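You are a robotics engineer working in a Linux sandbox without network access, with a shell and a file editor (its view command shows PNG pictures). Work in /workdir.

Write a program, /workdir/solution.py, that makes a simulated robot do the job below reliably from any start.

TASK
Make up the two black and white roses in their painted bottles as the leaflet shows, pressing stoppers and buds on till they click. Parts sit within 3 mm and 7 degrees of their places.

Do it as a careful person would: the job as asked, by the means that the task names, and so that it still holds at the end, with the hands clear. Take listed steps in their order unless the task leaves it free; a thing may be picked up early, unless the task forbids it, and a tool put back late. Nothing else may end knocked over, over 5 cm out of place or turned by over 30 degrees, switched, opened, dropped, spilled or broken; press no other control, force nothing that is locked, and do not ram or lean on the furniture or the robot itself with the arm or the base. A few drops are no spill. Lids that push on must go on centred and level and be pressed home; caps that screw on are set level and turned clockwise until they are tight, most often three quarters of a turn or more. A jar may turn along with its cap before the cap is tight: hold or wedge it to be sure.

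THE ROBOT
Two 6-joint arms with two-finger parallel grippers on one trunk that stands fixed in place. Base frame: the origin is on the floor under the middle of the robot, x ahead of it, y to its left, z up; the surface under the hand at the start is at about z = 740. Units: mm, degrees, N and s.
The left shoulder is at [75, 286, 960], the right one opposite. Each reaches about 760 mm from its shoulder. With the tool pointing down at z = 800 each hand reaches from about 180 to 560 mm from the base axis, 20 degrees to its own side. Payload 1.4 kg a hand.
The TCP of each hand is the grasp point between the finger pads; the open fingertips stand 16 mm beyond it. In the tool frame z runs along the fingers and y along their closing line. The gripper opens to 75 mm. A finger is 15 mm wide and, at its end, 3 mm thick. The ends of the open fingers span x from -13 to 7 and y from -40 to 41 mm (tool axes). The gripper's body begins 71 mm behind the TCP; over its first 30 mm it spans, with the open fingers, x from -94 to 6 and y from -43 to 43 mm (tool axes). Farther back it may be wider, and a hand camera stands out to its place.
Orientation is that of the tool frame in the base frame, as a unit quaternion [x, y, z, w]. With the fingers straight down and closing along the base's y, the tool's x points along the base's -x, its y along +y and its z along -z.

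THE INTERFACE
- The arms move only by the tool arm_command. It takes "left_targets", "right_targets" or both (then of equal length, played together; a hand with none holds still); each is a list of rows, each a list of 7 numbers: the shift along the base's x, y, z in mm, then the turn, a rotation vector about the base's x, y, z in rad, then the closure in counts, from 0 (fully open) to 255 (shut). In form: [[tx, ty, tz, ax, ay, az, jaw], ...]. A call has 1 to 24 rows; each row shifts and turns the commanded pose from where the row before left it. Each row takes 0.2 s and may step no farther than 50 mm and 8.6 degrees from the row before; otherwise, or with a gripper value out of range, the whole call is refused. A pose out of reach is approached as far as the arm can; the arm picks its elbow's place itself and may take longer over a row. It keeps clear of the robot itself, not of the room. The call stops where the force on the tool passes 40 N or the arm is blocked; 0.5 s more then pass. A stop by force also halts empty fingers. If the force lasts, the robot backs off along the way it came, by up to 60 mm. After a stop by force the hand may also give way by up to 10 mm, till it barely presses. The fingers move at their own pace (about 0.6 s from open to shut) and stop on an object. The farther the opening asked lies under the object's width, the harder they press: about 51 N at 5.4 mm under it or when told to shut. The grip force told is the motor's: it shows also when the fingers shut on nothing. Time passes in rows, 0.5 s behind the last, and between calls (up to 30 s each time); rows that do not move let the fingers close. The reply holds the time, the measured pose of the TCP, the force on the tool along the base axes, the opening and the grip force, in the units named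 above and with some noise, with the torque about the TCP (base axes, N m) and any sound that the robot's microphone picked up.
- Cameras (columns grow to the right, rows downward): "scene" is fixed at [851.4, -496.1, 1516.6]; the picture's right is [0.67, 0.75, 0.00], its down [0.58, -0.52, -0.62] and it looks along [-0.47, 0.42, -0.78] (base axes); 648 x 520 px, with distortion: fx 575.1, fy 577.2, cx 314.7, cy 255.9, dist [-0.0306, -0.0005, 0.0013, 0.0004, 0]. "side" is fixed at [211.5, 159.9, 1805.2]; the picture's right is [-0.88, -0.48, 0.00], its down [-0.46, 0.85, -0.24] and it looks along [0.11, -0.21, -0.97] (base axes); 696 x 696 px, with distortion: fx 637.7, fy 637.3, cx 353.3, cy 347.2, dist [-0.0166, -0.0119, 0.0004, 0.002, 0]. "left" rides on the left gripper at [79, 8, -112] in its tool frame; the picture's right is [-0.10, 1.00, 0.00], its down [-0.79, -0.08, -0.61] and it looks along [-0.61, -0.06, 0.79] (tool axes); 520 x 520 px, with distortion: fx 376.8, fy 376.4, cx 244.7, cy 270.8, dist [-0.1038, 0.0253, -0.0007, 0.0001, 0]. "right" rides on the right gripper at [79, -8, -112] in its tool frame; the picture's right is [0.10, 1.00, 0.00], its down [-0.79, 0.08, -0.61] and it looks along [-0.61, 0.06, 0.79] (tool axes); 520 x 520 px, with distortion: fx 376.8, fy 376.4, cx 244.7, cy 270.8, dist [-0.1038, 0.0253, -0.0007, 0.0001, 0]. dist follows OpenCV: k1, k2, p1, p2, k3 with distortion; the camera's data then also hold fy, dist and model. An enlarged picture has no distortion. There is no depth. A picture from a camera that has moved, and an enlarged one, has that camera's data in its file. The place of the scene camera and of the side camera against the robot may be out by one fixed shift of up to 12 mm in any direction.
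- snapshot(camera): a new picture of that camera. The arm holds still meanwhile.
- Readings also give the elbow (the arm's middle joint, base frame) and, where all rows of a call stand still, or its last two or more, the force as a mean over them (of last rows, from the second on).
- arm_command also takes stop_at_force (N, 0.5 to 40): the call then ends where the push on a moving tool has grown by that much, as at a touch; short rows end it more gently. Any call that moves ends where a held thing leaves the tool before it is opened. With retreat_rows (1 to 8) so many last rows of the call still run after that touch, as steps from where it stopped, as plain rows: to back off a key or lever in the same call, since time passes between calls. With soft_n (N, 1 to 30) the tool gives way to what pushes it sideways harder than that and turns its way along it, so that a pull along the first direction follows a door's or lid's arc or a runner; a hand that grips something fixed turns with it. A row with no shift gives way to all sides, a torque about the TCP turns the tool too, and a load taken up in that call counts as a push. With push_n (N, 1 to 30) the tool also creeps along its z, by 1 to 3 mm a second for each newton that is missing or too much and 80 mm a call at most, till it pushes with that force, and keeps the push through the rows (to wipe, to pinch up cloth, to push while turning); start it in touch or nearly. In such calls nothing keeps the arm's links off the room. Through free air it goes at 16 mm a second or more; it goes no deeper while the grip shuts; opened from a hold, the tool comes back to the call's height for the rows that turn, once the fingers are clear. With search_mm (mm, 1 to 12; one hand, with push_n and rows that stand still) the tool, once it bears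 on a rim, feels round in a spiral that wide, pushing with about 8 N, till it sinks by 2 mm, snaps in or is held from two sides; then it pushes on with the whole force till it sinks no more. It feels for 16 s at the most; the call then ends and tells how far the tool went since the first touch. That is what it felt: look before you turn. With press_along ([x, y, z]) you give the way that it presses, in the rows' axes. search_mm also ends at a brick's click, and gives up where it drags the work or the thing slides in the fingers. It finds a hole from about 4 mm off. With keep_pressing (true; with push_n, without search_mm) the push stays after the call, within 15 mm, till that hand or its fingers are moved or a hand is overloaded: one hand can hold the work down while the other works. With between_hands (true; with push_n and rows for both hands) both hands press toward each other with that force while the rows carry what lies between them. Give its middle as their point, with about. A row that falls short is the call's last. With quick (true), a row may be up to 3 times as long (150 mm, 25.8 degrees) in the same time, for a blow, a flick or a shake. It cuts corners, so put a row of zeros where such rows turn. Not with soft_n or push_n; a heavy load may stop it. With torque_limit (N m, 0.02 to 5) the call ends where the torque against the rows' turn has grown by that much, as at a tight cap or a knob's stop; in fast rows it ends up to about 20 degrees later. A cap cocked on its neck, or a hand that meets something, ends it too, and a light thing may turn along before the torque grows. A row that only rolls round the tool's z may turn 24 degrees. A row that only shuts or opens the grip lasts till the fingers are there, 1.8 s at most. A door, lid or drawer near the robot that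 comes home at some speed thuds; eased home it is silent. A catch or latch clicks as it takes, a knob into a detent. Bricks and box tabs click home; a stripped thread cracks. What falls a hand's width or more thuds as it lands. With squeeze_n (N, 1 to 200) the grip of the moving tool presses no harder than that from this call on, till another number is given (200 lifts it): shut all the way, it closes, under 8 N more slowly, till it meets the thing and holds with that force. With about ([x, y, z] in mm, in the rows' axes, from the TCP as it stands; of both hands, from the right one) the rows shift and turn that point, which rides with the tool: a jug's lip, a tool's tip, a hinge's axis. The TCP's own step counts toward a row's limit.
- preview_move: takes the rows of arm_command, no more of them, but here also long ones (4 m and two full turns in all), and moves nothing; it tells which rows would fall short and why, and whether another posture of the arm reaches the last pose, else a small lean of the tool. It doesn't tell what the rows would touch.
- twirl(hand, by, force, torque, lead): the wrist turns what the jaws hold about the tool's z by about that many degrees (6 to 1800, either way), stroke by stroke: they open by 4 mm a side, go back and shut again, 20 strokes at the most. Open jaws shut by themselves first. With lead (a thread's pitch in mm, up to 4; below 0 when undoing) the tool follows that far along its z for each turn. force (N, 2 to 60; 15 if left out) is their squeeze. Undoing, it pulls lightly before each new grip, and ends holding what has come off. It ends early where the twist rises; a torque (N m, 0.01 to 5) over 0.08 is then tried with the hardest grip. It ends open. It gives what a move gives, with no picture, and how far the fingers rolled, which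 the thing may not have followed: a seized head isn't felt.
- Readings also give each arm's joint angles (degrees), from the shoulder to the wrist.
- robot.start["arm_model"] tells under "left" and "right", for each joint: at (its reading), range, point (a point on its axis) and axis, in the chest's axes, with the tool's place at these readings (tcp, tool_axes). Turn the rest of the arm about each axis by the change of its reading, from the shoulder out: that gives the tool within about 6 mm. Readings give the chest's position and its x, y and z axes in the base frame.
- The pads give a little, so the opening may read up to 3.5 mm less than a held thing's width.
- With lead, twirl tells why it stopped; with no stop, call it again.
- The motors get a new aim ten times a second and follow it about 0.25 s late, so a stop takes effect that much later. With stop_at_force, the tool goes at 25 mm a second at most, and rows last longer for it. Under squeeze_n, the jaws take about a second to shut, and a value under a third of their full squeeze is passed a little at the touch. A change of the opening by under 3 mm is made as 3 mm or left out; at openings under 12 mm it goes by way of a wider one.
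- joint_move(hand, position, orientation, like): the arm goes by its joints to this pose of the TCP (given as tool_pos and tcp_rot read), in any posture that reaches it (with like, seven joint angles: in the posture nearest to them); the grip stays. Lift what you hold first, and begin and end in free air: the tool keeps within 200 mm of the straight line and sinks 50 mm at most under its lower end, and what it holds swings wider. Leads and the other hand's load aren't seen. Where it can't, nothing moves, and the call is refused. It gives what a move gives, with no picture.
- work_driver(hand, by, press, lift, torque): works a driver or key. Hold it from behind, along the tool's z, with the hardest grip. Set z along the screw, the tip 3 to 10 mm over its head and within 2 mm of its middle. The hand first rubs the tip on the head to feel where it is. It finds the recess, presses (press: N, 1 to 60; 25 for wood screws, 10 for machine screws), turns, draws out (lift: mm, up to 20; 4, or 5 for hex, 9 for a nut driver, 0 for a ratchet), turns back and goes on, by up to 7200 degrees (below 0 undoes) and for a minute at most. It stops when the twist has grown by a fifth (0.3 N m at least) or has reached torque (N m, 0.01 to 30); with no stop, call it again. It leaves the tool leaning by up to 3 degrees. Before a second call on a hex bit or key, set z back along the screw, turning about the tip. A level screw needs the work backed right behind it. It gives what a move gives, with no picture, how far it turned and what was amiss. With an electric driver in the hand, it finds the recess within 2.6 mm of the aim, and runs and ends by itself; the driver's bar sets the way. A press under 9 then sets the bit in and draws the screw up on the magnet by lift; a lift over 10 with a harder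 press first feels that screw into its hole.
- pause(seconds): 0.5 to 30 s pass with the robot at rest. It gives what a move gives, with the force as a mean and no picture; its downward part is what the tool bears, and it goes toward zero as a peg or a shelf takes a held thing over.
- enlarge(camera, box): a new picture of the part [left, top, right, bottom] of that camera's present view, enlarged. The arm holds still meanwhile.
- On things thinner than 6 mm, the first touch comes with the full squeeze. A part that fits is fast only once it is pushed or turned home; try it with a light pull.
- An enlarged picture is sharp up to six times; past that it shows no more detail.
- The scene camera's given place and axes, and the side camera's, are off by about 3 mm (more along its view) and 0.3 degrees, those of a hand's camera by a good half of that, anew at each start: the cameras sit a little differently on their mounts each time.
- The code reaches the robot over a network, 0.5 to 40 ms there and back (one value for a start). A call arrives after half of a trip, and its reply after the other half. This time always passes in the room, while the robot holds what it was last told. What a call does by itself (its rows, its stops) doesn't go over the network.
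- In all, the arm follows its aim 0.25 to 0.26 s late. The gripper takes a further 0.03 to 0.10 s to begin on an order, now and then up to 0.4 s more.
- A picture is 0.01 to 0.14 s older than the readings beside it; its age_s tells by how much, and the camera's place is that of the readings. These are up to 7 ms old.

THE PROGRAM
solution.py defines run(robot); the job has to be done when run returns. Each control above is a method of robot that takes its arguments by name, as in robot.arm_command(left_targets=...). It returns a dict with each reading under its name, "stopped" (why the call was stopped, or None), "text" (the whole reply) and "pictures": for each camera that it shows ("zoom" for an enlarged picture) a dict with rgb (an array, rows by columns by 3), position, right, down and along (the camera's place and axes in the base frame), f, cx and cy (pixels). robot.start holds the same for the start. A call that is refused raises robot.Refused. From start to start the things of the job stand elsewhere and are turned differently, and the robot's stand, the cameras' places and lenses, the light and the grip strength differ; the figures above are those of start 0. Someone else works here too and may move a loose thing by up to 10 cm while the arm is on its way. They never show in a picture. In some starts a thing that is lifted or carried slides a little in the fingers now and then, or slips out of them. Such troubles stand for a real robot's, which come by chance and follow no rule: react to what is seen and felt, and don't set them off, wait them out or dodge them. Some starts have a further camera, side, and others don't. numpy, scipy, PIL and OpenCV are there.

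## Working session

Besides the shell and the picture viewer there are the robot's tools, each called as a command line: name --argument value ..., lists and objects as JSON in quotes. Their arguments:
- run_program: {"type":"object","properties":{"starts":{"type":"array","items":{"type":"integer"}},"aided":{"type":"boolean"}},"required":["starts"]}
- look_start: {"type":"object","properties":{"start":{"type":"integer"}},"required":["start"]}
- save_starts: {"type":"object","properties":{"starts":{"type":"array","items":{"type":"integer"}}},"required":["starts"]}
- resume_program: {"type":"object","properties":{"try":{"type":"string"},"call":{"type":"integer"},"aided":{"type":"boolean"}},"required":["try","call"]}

Start 0 reads:
clock: 0.0
left_tool_pos: [263.2, 66.4, 994.2]
left_tcp_rot: [0.005, 1.0, -0.006, 0.0]
left_contact_force: [0.2, -0.7, -0.1]
left_torque: [-0.01, 0.0, 0.02]
left_finger_gap: 75.0
left_finger_force: 0.0
left_joint angles: [43.2, 14.7, 0.0, 84.8, 80.1, 89.5, 42.6]
left_elbow: [123.1, 240.0, 1215.0]
right_tool_pos: [368.4, -213.5, 972.3]
right_tcp_rot: [-0.003, 1.0, 0.004, 0.002]
right_contact_force: [-0.2, 0.4, 0.1]
right_torque: [0.02, 0.05, 0.01]
right_finger_gap: 75.0
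right_finger_force: 0.0
right_joint angles: [13.6, 19.9, 0.0, 82.9, 77.0, 89.6, 13.2]
right_elbow: [167.1, -273.9, 1208.1]
chest position: [-0.2, 0.1, 959.9]
chest axes: [[1.0, 0.0, 0.0], [0.0, 1.0, 0.0], [0.0, 0.0, 1.0]]
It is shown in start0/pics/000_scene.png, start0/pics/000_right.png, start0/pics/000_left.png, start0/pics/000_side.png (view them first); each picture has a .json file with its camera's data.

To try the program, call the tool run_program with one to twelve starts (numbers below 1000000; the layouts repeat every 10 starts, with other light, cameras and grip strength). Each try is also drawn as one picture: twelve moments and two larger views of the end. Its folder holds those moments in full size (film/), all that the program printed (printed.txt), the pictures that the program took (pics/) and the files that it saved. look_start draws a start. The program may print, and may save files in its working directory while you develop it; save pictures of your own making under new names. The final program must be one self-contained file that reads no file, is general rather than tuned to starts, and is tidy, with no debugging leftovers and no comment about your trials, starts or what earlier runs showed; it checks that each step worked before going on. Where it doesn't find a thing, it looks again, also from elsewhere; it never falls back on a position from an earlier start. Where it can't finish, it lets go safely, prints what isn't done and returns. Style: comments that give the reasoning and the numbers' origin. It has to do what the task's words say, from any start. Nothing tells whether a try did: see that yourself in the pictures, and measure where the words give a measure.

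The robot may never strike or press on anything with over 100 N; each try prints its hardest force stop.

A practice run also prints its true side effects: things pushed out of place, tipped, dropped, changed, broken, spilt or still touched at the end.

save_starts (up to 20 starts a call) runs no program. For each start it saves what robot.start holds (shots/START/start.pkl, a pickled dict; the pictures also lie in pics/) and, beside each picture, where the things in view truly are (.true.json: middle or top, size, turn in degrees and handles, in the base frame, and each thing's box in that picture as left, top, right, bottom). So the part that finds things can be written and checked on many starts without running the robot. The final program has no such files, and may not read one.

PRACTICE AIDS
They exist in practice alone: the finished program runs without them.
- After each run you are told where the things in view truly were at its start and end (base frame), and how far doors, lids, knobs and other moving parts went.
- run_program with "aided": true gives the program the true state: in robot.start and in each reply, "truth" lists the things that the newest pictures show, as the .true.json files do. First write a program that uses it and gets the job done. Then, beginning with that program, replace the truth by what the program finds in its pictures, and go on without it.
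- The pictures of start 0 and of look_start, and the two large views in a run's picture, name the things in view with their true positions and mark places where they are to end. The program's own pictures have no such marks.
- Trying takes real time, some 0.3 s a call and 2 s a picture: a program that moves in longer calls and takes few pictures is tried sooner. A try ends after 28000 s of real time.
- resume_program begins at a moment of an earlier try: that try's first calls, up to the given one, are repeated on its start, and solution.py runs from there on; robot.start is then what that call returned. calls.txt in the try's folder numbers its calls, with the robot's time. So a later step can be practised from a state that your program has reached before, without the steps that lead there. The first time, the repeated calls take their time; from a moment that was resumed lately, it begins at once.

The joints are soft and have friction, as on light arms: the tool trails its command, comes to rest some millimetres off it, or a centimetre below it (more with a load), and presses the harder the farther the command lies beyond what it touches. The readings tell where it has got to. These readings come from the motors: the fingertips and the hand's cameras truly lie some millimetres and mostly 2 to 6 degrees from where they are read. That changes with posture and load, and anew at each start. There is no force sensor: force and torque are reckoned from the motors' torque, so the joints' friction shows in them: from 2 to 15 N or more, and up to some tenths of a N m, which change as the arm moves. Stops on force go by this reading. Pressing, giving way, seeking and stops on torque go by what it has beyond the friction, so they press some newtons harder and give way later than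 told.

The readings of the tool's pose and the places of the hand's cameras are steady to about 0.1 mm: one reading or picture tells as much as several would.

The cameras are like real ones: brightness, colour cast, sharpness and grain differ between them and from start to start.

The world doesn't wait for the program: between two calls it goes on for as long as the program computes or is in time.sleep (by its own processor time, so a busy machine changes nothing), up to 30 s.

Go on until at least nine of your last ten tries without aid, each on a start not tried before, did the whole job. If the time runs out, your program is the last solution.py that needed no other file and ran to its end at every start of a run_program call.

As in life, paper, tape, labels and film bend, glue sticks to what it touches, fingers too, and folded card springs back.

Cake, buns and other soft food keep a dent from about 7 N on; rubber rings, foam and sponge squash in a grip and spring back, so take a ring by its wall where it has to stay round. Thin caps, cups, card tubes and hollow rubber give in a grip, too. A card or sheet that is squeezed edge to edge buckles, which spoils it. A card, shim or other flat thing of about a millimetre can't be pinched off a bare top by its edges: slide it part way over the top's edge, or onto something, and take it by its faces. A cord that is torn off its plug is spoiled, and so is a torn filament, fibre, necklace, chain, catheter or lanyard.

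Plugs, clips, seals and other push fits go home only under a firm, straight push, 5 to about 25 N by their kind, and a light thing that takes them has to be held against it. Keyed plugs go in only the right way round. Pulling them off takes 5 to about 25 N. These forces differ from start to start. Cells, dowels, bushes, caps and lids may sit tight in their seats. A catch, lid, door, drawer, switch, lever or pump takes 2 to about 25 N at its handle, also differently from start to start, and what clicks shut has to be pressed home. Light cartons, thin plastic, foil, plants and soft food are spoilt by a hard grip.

```bash
cd /workdir; ls -laR . | head -60; cat start0/pics/*.json | head -150; nproc; free -g; python3 -V; pip list 2>/dev/null
```

```text
.:
total 16
drwxr-xr-x  4 agent agent 4096 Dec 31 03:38 .
drwxr-xr-x 22 root  root  4096 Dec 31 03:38 ..
drwxr-xr-x  2 agent agent 4096 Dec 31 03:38 pics
drwxr-xr-x  3 agent agent 4096 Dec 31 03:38 start0

./pics:
total 8
drwxr-xr-x 2 agent agent 4096 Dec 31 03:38 .
drwxr-xr-x 4 agent agent 4096 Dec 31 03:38 ..

./start0:
total 12
drwxr-xr-x 3 agent agent 4096 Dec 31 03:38 .
drwxr-xr-x 4 agent agent 4096 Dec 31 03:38 ..
drwxr-xr-x 2 agent agent 4096 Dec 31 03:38 pics

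./start0/pics:
total 1852
drwxr-xr-x 2 agent agent   4096 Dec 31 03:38 .
drwxr-xr-x 3 agent agent   4096 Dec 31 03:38 ..
-rw-r--r-- 1 agent agent    273 Jan  1  1970 000_left.json
-rw-r--r-- 1 agent agent 401031 Jan  1  1970 000_left.png
-rw-r--r-- 1 agent agent    275 Jan  1  1970 000_right.json
-rw-r--r-- 1 agent agent 330084 Jan  1  1970 000_right.png
-rw-r--r-- 1 agent agent    273 Jan  1  1970 000_scene.json
-rw-r--r-- 1 agent agent 516929 Jan  1  1970 000_scene.png
-rw-r--r-- 1 agent agent    273 Jan  1  1970 000_side.json
-rw-r--r-- 1 agent agent 617656 Jan  1  1970 000_side.png
{"position": [184.9, 76.4, 1106.1], "right": [0.11, 0.9938, -0.0111], "down": [0.7861, -0.0802, 0.613], "along": [0.6082, -0.0761, -0.7901], "f": 376.8, "cx": 244.7, "cy": 270.8, "fy": 376.4, "dist": [-0.1038, 0.0253, -0.0007, 0.0001, 0], "model": "radial", "age_s": 0.113}{"position": [288.9, -222.9, 1085.3], "right": [-0.1025, 0.9947, 0.0092], "down": [0.7848, 0.0752, 0.6151], "along": [0.6112, 0.0701, -0.7884], "f": 376.8, "cx": 244.7, "cy": 270.8, "fy": 376.4, "dist": [-0.1038, 0.0253, -0.0007, 0.0001, 0], "model": "radial", "age_s": 0.14}{"position": [851.4, -496.1, 1516.6], "right": [0.6654, 0.7465, 0.0], "down": [0.5834, -0.52, -0.6239], "along": [-0.4657, 0.4151, -0.7815], "f": 575.1, "cx": 314.7, "cy": 255.9, "fy": 577.2, "dist": [-0.0306, -0.0005, 0.0013, 0.0004, 0], "model": "radial", "age_s": 0.135}{"position": [211.5, 159.9, 1805.2], "right": [-0.8795, -0.476, 0.0], "down": [-0.4625, 0.8546, -0.236], "along": [0.1123, -0.2075, -0.9718], "f": 637.7, "cx": 353.3, "cy": 347.2, "fy": 637.3, "dist": [-0.0166, -0.0119, 0.0004, 0.002, 0], "model": "radial", "age_s": 0.125}2
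               total        used        free      shared  buff/cache   available
Mem:               3           0           3           0           0           3
Swap:              0           0           0
Python 3.13.15
```

View /workdir/start0/pics/000_scene.png

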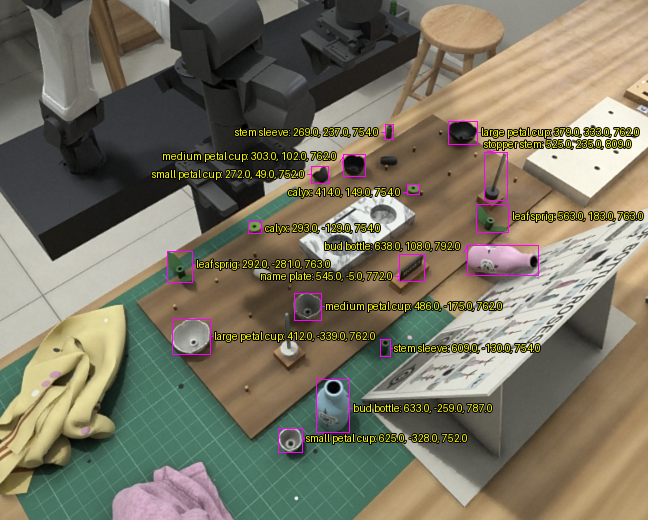

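View /workdir/start0/pics/000_right.png

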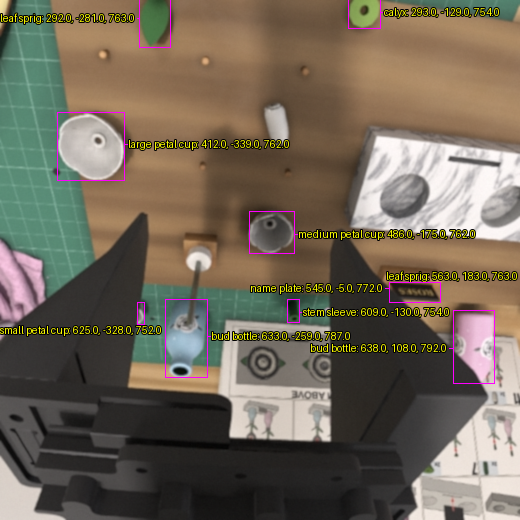

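View /workdir/start0/pics/000_left.png

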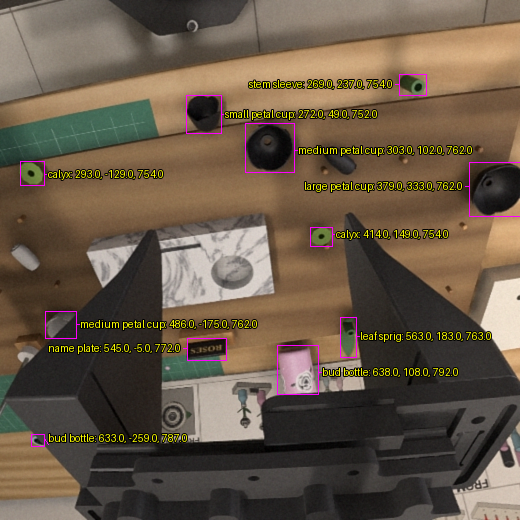

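View /workdir/start0/pics/000_side.png

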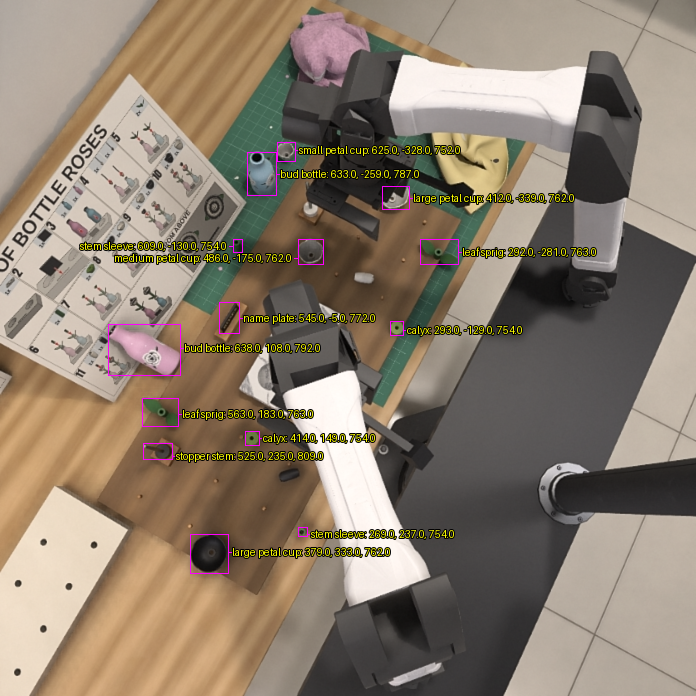

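save_starts --starts '[0,1,2,3,4,5,6,7,8,9,10,11,12,13,14,15,16,17,18,19]'

```text
shots/0: start.pkl, pics/000_scene.true.json, pics/000_right.true.json, pics/000_left.true.json, pics/000_side.true.json
shots/1: start.pkl, pics/000_scene.true.json, pics/000_right.true.json, pics/000_left.true.json, pics/000_side.true.json
shots/2: start.pkl, pics/000_scene.true.json, pics/000_right.true.json, pics/000_left.true.json, pics/000_side.true.json
shots/3: start.pkl, pics/000_scene.true.json, pics/000_right.true.json, pics/000_left.true.json, pics/000_side.true.json
shots/4: start.pkl, pics/000_scene.true.json, pics/000_right.true.json, pics/000_left.true.json, pics/000_side.true.json
shots/5: start.pkl, pics/000_scene.true.json, pics/000_right.true.json, pics/000_left.true.json, pics/000_side.true.json
shots/6: start.pkl, pics/000_scene.true.json, pics/000_right.true.json, pics/000_left.true.json, pics/000_side.true.json
shots/7: start.pkl, pics/000_scene.true.json, pics/000_right.true.json, pics/000_left.true.json, pics/000_side.true.json
shots/8: start.pkl, pics/000_scene.true.json, pics/000_right.true.json, pics/000_left.true.json, pics/000_side.true.json
shots/9: start.pkl, pics/000_scene.true.json, pics/000_right.true.json, pics/000_left.true.json, pics/000_side.true.json
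shots/10: start.pkl, pics/000_scene.true.json, pics/000_right.true.json, pics/000_left.true.json, pics/000_side.true.json
shots/11: start.pkl, pics/000_scene.true.json, pics/000_right.true.json, pics/000_left.true.json, pics/000_side.true.json
shots/12: start.pkl, pics/000_scene.true.json, pics/000_right.true.json, pics/000_left.true.json, pics/000_side.true.json
shots/13: start.pkl, pics/000_scene.true.json, pics/000_right.true.json, pics/000_left.true.json, pics/000_side.true.json
shots/14: start.pkl, pics/000_scene.true.json, pics/000_right.true.json, pics/000_left.true.json, pics/000_side.true.json
shots/15: start.pkl, pics/000_scene.true.json, pics/000_right.true.json, pics/000_left.true.json, pics/000_side.true.json
shots/16: start.pkl, pics/000_scene.true.json, pics/000_right.true.json, pics/000_left.true.json, pics/000_side.true.json
shots/17: start.pkl, pics/000_scene.true.json, pics/000_right.true.json, pics/000_left.true.json, pics/000_side.true.json
shots/18: start.pkl, pics/000_scene.true.json, pics/000_right.true.json, pics/000_left.true.json, pics/000_side.true.json
shots/19: start.pkl, pics/000_scene.true.json, pics/000_right.true.json, pics/000_left.true.json, pics/000_side.true.json
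```

```bash
cd /workdir; mkdir -p tmp; cat > tmp/mont.py <<'E'
import sys,cv2,numpy as np
def mont(ims,cols,size=None):
    ims=[cv2.imread(i) if isinstance(i,str) else i for i in ims]
    if size: ims=[cv2.resize(i,(size,int(size*i.shape[0]/i.shape[1])),interpolation=cv2.INTER_AREA if i.shape[1]>size else cv2.INTER_CUBIC) for i in ims]
    H=max(i.shape[0] for i in ims);W=max(i.shape[1] for i in ims)
    rows=(len(ims)+cols-1)//cols
    o=np.zeros((rows*H,cols*W,3),np.uint8)
    for k,i in enumerate(ims):
        o[k//cols*H:k//cols*H+i.shape[0],k%cols*W:k%cols*W+i.shape[1]]=i
    return o
if __name__=='__main__':
    cv2.imwrite(sys.argv[1],mont(sys.argv[4:],int(sys.argv[2]),int(sys.argv[3]) or None))
E
python3 tmp/mont.py tmp/a.png 3 0 shots/{1,2,3,4,5,6}/pics/000_scene.png
python3 tmp/mont.py tmp/b.png 3 0 shots/{7,8,9,10,11,12}/pics/000_scene.png
python3 - <<'E'
import pickle,json,glob
s=pickle.load(open('shots/0/start.pkl','rb'))
for k,v in s.items():
    if k!='pictures': print(k,v)
for k,v in s['pictures'].items(): print(k,{a:b for a,b in v.items() if a!='rgb'})
for i in range(20):
    s=pickle.load(open(f'shots/{i}/start.pkl','rb'))
    print(i,{k:(v['rgb'].shape,v['f'],v['position']) for k,v in s['pictures'].items()},s['left_tool_pos'],s['right_tool_pos'])
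E
```

```text
stopped None
text clock: 0.0
left_tool_pos: [263.2, 66.4, 994.2]
left_tcp_rot: [0.005, 1.0, -0.006, 0.0]
left_contact_force: [0.2, -0.7, -0.1]
left_torque: [-0.01, 0.0, 0.02]
left_finger_gap: 75.0
left_finger_force: 0.0
left_joint angles: [43.2, 14.7, 0.0, 84.8, 80.1, 89.5, 42.6]
left_elbow: [123.1, 240.0, 1215.0]
right_tool_pos: [368.4, -213.5, 972.3]
right_tcp_rot: [-0.003, 1.0, 0.004, 0.002]
right_contact_force: [-0.2, 0.4, 0.1]
right_torque: [0.02, 0.05, 0.01]
right_finger_gap: 75.0
right_finger_force: 0.0
right_joint angles: [13.6, 19.9, 0.0, 82.9, 77.0, 89.6, 13.2]
right_elbow: [167.1, -273.9, 1208.1]
chest position: [-0.2, 0.1, 959.9]
chest axes: [[1.0, 0.0, 0.0], [0.0, 1.0, 0.0], [0.0, 0.0, 1.0]]
clock 0.0
left_tool_pos [263.2, 66.4, 994.2]
left_tcp_rot [0.005, 1.0, -0.006, 0.0]
left_contact_force [0.2, -0.7, -0.1]
left_torque [-0.01, 0.0, 0.02]
left_finger_gap 75.0
left_finger_force 0.0
left_joint angles [43.2, 14.7, 0.0, 84.8, 80.1, 89.5, 42.6]
left_elbow [123.1, 240.0, 1215.0]
right_tool_pos [368.4, -213.5, 972.3]
right_tcp_rot [-0.003, 1.0, 0.004, 0.002]
right_contact_force [-0.2, 0.4, 0.1]
right_torque [0.02, 0.05, 0.01]
right_finger_gap 75.0
right_finger_force 0.0
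right_joint angles [13.6, 19.9, 0.0, 82.9, 77.0, 89.6, 13.2]
right_elbow [167.1, -273.9, 1208.1]
chest position [-0.2, 0.1, 959.9]
chest axes [[1.0, 0.0, 0.0], [0.0, 1.0, 0.0], [0.0, 0.0, 1.0]]
arm_model {'left': {'at': [43.19, 14.69, 0.0, 84.75, 80.08, 89.49, 42.56], 'range': [[-148.0, 173.0], [-88.0, 118.0], [0.0, 0.0], [2.0, 175.0], [-88.0, 88.0], [2.0, 178.0], [-118.0, 118.0]], 'point': [[60.0, 300.0, -40.9], [74.6, 286.3, 0.0], [74.6, 286.3, 0.0], [123.4, 240.5, 255.4], [306.8, 68.3, 274.4], [336.0, 40.9, 200.7], [307.2, 67.5, 165.1]], 'axis': [[0.0, 0.0, -1.0], [0.6844, 0.7291, 0.0], [0.0, 0.0, 0.0], [0.6844, 0.7291, 0.0], [0.6844, 0.7291, 0.0], [0.7291, -0.6844, 0.0083], [0.0001, 0.0122, 0.9999]], 'slides': [False, False, False, False, False, False, False], 'tcp': [263.2, 66.4, 34.1], 'tool_axes': [[-0.9999, 0.011, -0.0001], [0.011, 0.9999, -0.0122], [-0.0001, -0.0122, -0.9999]]}, 'right': {'at': [13.61, 19.87, 0.0, 82.89, 76.97, 89.56, 13.22], 'range': [[-148.0, 173.0], [-88.0, 118.0], [0.0, 0.0], [2.0, 175.0], [-88.0, 88.0], [2.0, 178.0], [-118.0, 118.0]], 'point': [[60.0, -300.0, -40.9], [79.4, -295.3, 0.0], [79.4, -295.3, 0.0], [166.6, -274.2, 248.3], [411.8, -214.8, 252.7], [450.5, -205.5, 178.9], [412.2, -214.5, 143.4]], 'axis': [[0.0, 0.0, 1.0], [-0.2353, 0.9719, 0.0], [0.0, 0.0, 0.0], [-0.2353, 0.9719, 0.0], [-0.2353, 0.9719, 0.0], [-0.9719, -0.2353, -0.0048], [0.0028, 0.0086, -1.0]], 'slides': [False, False, False, False, False, False, False], 'tcp': [368.6, -213.6, 12.3], 'tool_axes': [[-1.0, -0.0067, -0.0029], [-0.0067, 0.9999, 0.0086], [0.0028, 0.0086, -1.0]]}}
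scene {'position': array([ 851.4, -496.1, 1516.6]), 'right': array([0.6654, 0.7465, 0.    ]), 'down': array([ 0.5834, -0.52  , -0.6239]), 'along': array([-0.4657,  0.4151, -0.7815]), 'f': 575.1, 'cx': 314.7, 'cy': 255.9, 'fy': 577.2, 'dist': array([-0.0306, -0.0005,  0.0013,  0.0004,  0.    ]), 'model': 'radial', 'age_s': 0.135}
right {'position': array([ 288.9, -222.9, 1085.3]), 'right': array([-0.1025,  0.9947,  0.0092]), 'down': array([0.7848, 0.0752, 0.6151]), 'along': array([ 0.6112,  0.0701, -0.7884]), 'f': 376.8, 'cx': 244.7, 'cy': 270.8, 'fy': 376.4, 'dist': array([-1.038e-01,  2.530e-02, -7.000e-04,  1.000e-04,  0.000e+00]), 'model': 'radial', 'age_s': 0.14}
left {'position': array([ 184.9,   76.4, 1106.1]), 'right': array([ 0.11  ,  0.9938, -0.0111]), 'down': array([ 0.7861, -0.0802,  0.613 ]), 'along': array([ 0.6082, -0.0761, -0.7901]), 'f': 376.8, 'cx': 244.7, 'cy': 270.8, 'fy': 376.4, 'dist': array([-1.038e-01,  2.530e-02, -7.000e-04,  1.000e-04,  0.000e+00]), 'model': 'radial', 'age_s': 0.113}
side {'position': array([ 211.5,  159.9, 1805.2]), 'right': array([-0.8795, -0.476 ,  0.    ]), 'down': array([-0.4625,  0.8546, -0.236 ]), 'along': array([ 0.1123, -0.2075, -0.9718]), 'f': 637.7, 'cx': 353.3, 'cy': 347.2, 'fy': 637.3, 'dist': array([-0.0166, -0.0119,  0.0004,  0.002 ,  0.    ]), 'model': 'radial', 'age_s': 0.125}
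0 {'scene': ((520, 648, 3), 575.1, array([ 851.4, -496.1, 1516.6])), 'right': ((520, 520, 3), 376.8, array([ 288.9, -222.9, 1085.3])), 'left': ((520, 520, 3), 376.8, array([ 184.9,   76.4, 1106.1])), 'side': ((696, 696, 3), 637.7, array([ 211.5,  159.9, 1805.2]))} [263.2, 66.4, 994.2] [368.4, -213.5, 972.3]
1 {'scene': ((520, 648, 3), 546.4, array([ 637.5, -540.1, 1656.3])), 'right': ((520, 520, 3), 376.8, array([ 248. , -228.4, 1084.6])), 'left': ((520, 520, 3), 376.8, array([ 211.6,  423.4, 1084.2])), 'side': ((696, 696, 3), 583.8, array([ 182.8,   12.8, 1818.8]))} [288.2, 417.1, 970.8] [327.1, -219.1, 971.9]
2 {'scene': ((520, 648, 3), 689.4, array([ 822.9,  975.9, 1609. ])), 'right': ((520, 520, 3), 376.8, array([ 213.2, -169.4, 1085.5])), 'left': ((520, 520, 3), 376.8, array([ 240. ,  109. , 1084.6])), 'side': ((696, 696, 3), 648.8, array([ 209.7, -272.7, 1809. ]))} [319.7, 100.4, 972.9] [291.8, -160.1, 972.3]
3 {'scene': ((520, 648, 3), 689.4, array([ 672.1,  944.7, 1673.3])), 'right': ((520, 520, 3), 376.8, array([ 183.9, -473.3, 1083. ])), 'left': ((520, 520, 3), 376.8, array([ 233.3,  124.3, 1084. ])), 'side': ((696, 696, 3), 623.3, array([ 245.7, -115.3, 1813.5]))} [313.6, 116.3, 972.5] [262.0, -466.6, 969.2]
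4 {'scene': ((520, 648, 3), 599.0, array([ 918.3,  273.5, 1648.7])), 'right': ((520, 520, 3), 376.8, array([ 237.6, -242.9, 1109.9])), 'left': ((520, 520, 3), 376.8, array([ 208. ,  430.5, 1085.5])), 'side': ((696, 696, 3), 684.4, array([ 192.9,  297.8, 1813.7]))} [286.3, 424.5, 972.4] [316.7, -233.9, 997.0]
5 {'scene': ((520, 648, 3), 537.7, array([ 851.8,  665.1, 1406.4])), 'right': ((520, 520, 3), 376.8, array([ 178. , -477.9, 1083.5])), 'left': ((520, 520, 3), 376.8, array([ 193.8,  462.5, 1081.4])), 'side': ((696, 696, 3), 922.0, array([-142.8, 1447.7, 1559.1]))} [272.4, 455.8, 968.9] [256.2, -471.8, 969.7]
6 {'scene': ((520, 648, 3), 622.2, array([ 910.8,  485. , 1540.3])), 'right': ((520, 520, 3), 376.8, array([ 259.3, -212.1, 1085.4])), 'left': ((520, 520, 3), 376.8, array([ 193. ,  458.4, 1082.6])), 'side': ((696, 696, 3), 633.6, array([ 195.6,   87.4, 1827.8]))} [270.4, 450.8, 968.9] [338.2, -202.3, 972.3]
7 {'scene': ((520, 648, 3), 642.6, array([ 791. ,  535.8, 1626.5])), 'right': ((520, 520, 3), 376.8, array([ 208.3, -278.6, 1142.3])), 'left': ((520, 520, 3), 376.8, array([ 218.1,  409.9, 1084.7])), 'side': ((696, 696, 3), 780.7, array([ 158.4,  248.8, 1840.9]))} [295.2, 403.5, 971.0] [287.4, -269.6, 1029.7]
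8 {'scene': ((520, 648, 3), 533.5, array([ 847.5,  466.3, 1521.9])), 'right': ((520, 520, 3), 376.8, array([ 188.4, -464.7, 1083.9])), 'left': ((520, 520, 3), 376.8, array([ 224.4,  146.7, 1083.7])), 'side': ((696, 696, 3), 680.5, array([ 209. , -143.7, 1808.4]))} [304.0, 138.6, 972.1] [265.7, -457.8, 969.5]
9 {'scene': ((520, 648, 3), 594.1, array([ 830.7,  670.1, 1479.5])), 'right': ((520, 520, 3), 376.8, array([ 241.7, -240.4, 1083.9])), 'left': ((520, 520, 3), 376.8, array([ 216.6,  416. , 1082.9])), 'side': ((696, 696, 3), 922.0, array([-155.5,  774. , 1840.4]))} [294.2, 408.6, 969.3] [321.1, -233.2, 971.2]
10 {'scene': ((520, 648, 3), 560.0, array([ 909.1,  240. , 1615.7])), 'right': ((520, 520, 3), 376.8, array([ 276.6, -230.9, 1085.2])), 'left': ((520, 520, 3), 376.8, array([ 239.5,  103.5, 1085.9])), 'side': ((696, 696, 3), 658.4, array([ 203.7,   17.1, 1818.5]))} [319.1, 93.8, 974.3] [355.4, -221.7, 972.4]
11 {'scene': ((520, 648, 3), 544.8, array([ 641.4, -523.3, 1667.5])), 'right': ((520, 520, 3), 376.8, array([ 222. , -263.3, 1084.2])), 'left': ((520, 520, 3), 376.8, array([ 212.4,  425.2, 1083.4])), 'side': ((696, 696, 3), 644.8, array([ 136.3,  221.7, 1775.9]))} [289.8, 418.4, 970.0] [301.2, -253.7, 971.3]
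12 {'scene': ((520, 648, 3), 683.3, array([ 647.9,  739.9, 1492.8])), 'right': ((520, 520, 3), 376.8, array([ 244. , -234.9, 1111.6])), 'left': ((520, 520, 3), 376.8, array([ 202.6,  437.1, 1081.7])), 'side': ((696, 696, 3), 735.4, array([  94.4,  175.3, 1820.8]))} [279.2, 430.2, 967.9] [323.0, -225.9, 998.7]
13 {'scene': ((520, 648, 3), 689.4, array([ -27.4, -801.7, 2293.7])), 'right': ((520, 520, 3), 376.8, array([ 228.3, -136.1, 1085.5])), 'left': ((520, 520, 3), 376.8, array([ 188.3,  467.5, 1081.5])), 'side': ((696, 696, 3), 715.6, array([ 622.2,   73.7, 1834.7]))} [266.8, 461.4, 969.0] [308.1, -128.1, 973.2]
14 {'scene': ((520, 648, 3), 669.9, array([ 841.1, -786.4, 1841. ])), 'right': ((520, 520, 3), 376.8, array([ 154. , -500.8, 1105.2])), 'left': ((520, 520, 3), 376.8, array([ 210.5,  431.6, 1142.3])), 'side': ((696, 696, 3), 704.0, array([ 161.5,  189.1, 1809. ]))} [290.0, 426.3, 1030.3] [232.5, -495.3, 991.9]
15 {'scene': ((520, 648, 3), 543.6, array([ 853.5, -513.3, 1561.9])), 'right': ((520, 520, 3), 376.8, array([ 176.9, -477. , 1084.2])), 'left': ((520, 520, 3), 376.8, array([ 237.3,  113. , 1085.4])), 'side': ((696, 696, 3), 719.9, array([ 189.4,  211.1, 1771.7]))} [315.7, 103.3, 973.3] [254.9, -470.4, 970.2]
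16 {'scene': ((520, 648, 3), 582.7, array([ 257.2, -781.7, 1378.6])), 'right': ((520, 520, 3), 376.8, array([ 204.6, -184.6, 1144.5])), 'left': ((520, 520, 3), 376.8, array([ 191.3,  455.6, 1081.5])), 'side': ((696, 696, 3), 813.2, array([ 641.6, -184.9, 1800.8]))} [269.4, 449.2, 967.8] [283.4, -174.8, 1031.9]
17 {'scene': ((520, 648, 3), 689.4, array([ 838.8,  703.5, 1412.4])), 'right': ((520, 520, 3), 376.8, array([ 227.1, -256.9, 1084.9])), 'left': ((520, 520, 3), 376.8, array([ 219.2,  411.7, 1084.5])), 'side': ((696, 696, 3), 748.0, array([ 158. ,  124.7, 1868.5]))} [296.5, 404.7, 971.3] [306.3, -247.3, 971.9]
18 {'scene': ((520, 648, 3), 559.1, array([ 521.7, -807.5, 1362.8])), 'right': ((520, 520, 3), 376.8, array([ 186.8, -461.7, 1131.3])), 'left': ((520, 520, 3), 376.8, array([ 222.1,  148.9, 1084.7])), 'side': ((696, 696, 3), 684.2, array([ 220.4,  118.5, 1804.6]))} [301.4, 138.8, 972.9] [264.2, -455.6, 1017.1]
19 {'scene': ((520, 648, 3), 689.4, array([ 760.7, 1072.9, 1600.5])), 'right': ((520, 520, 3), 376.8, array([ 233.4, -251.3, 1084. ])), 'left': ((520, 520, 3), 376.8, array([ 216.3,  415.3, 1083.2])), 'side': ((696, 696, 3), 658.0, array([ 211.4,   32.7, 1886.6]))} [293.8, 408.3, 969.8] [312.5, -244.1, 971.3]
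```

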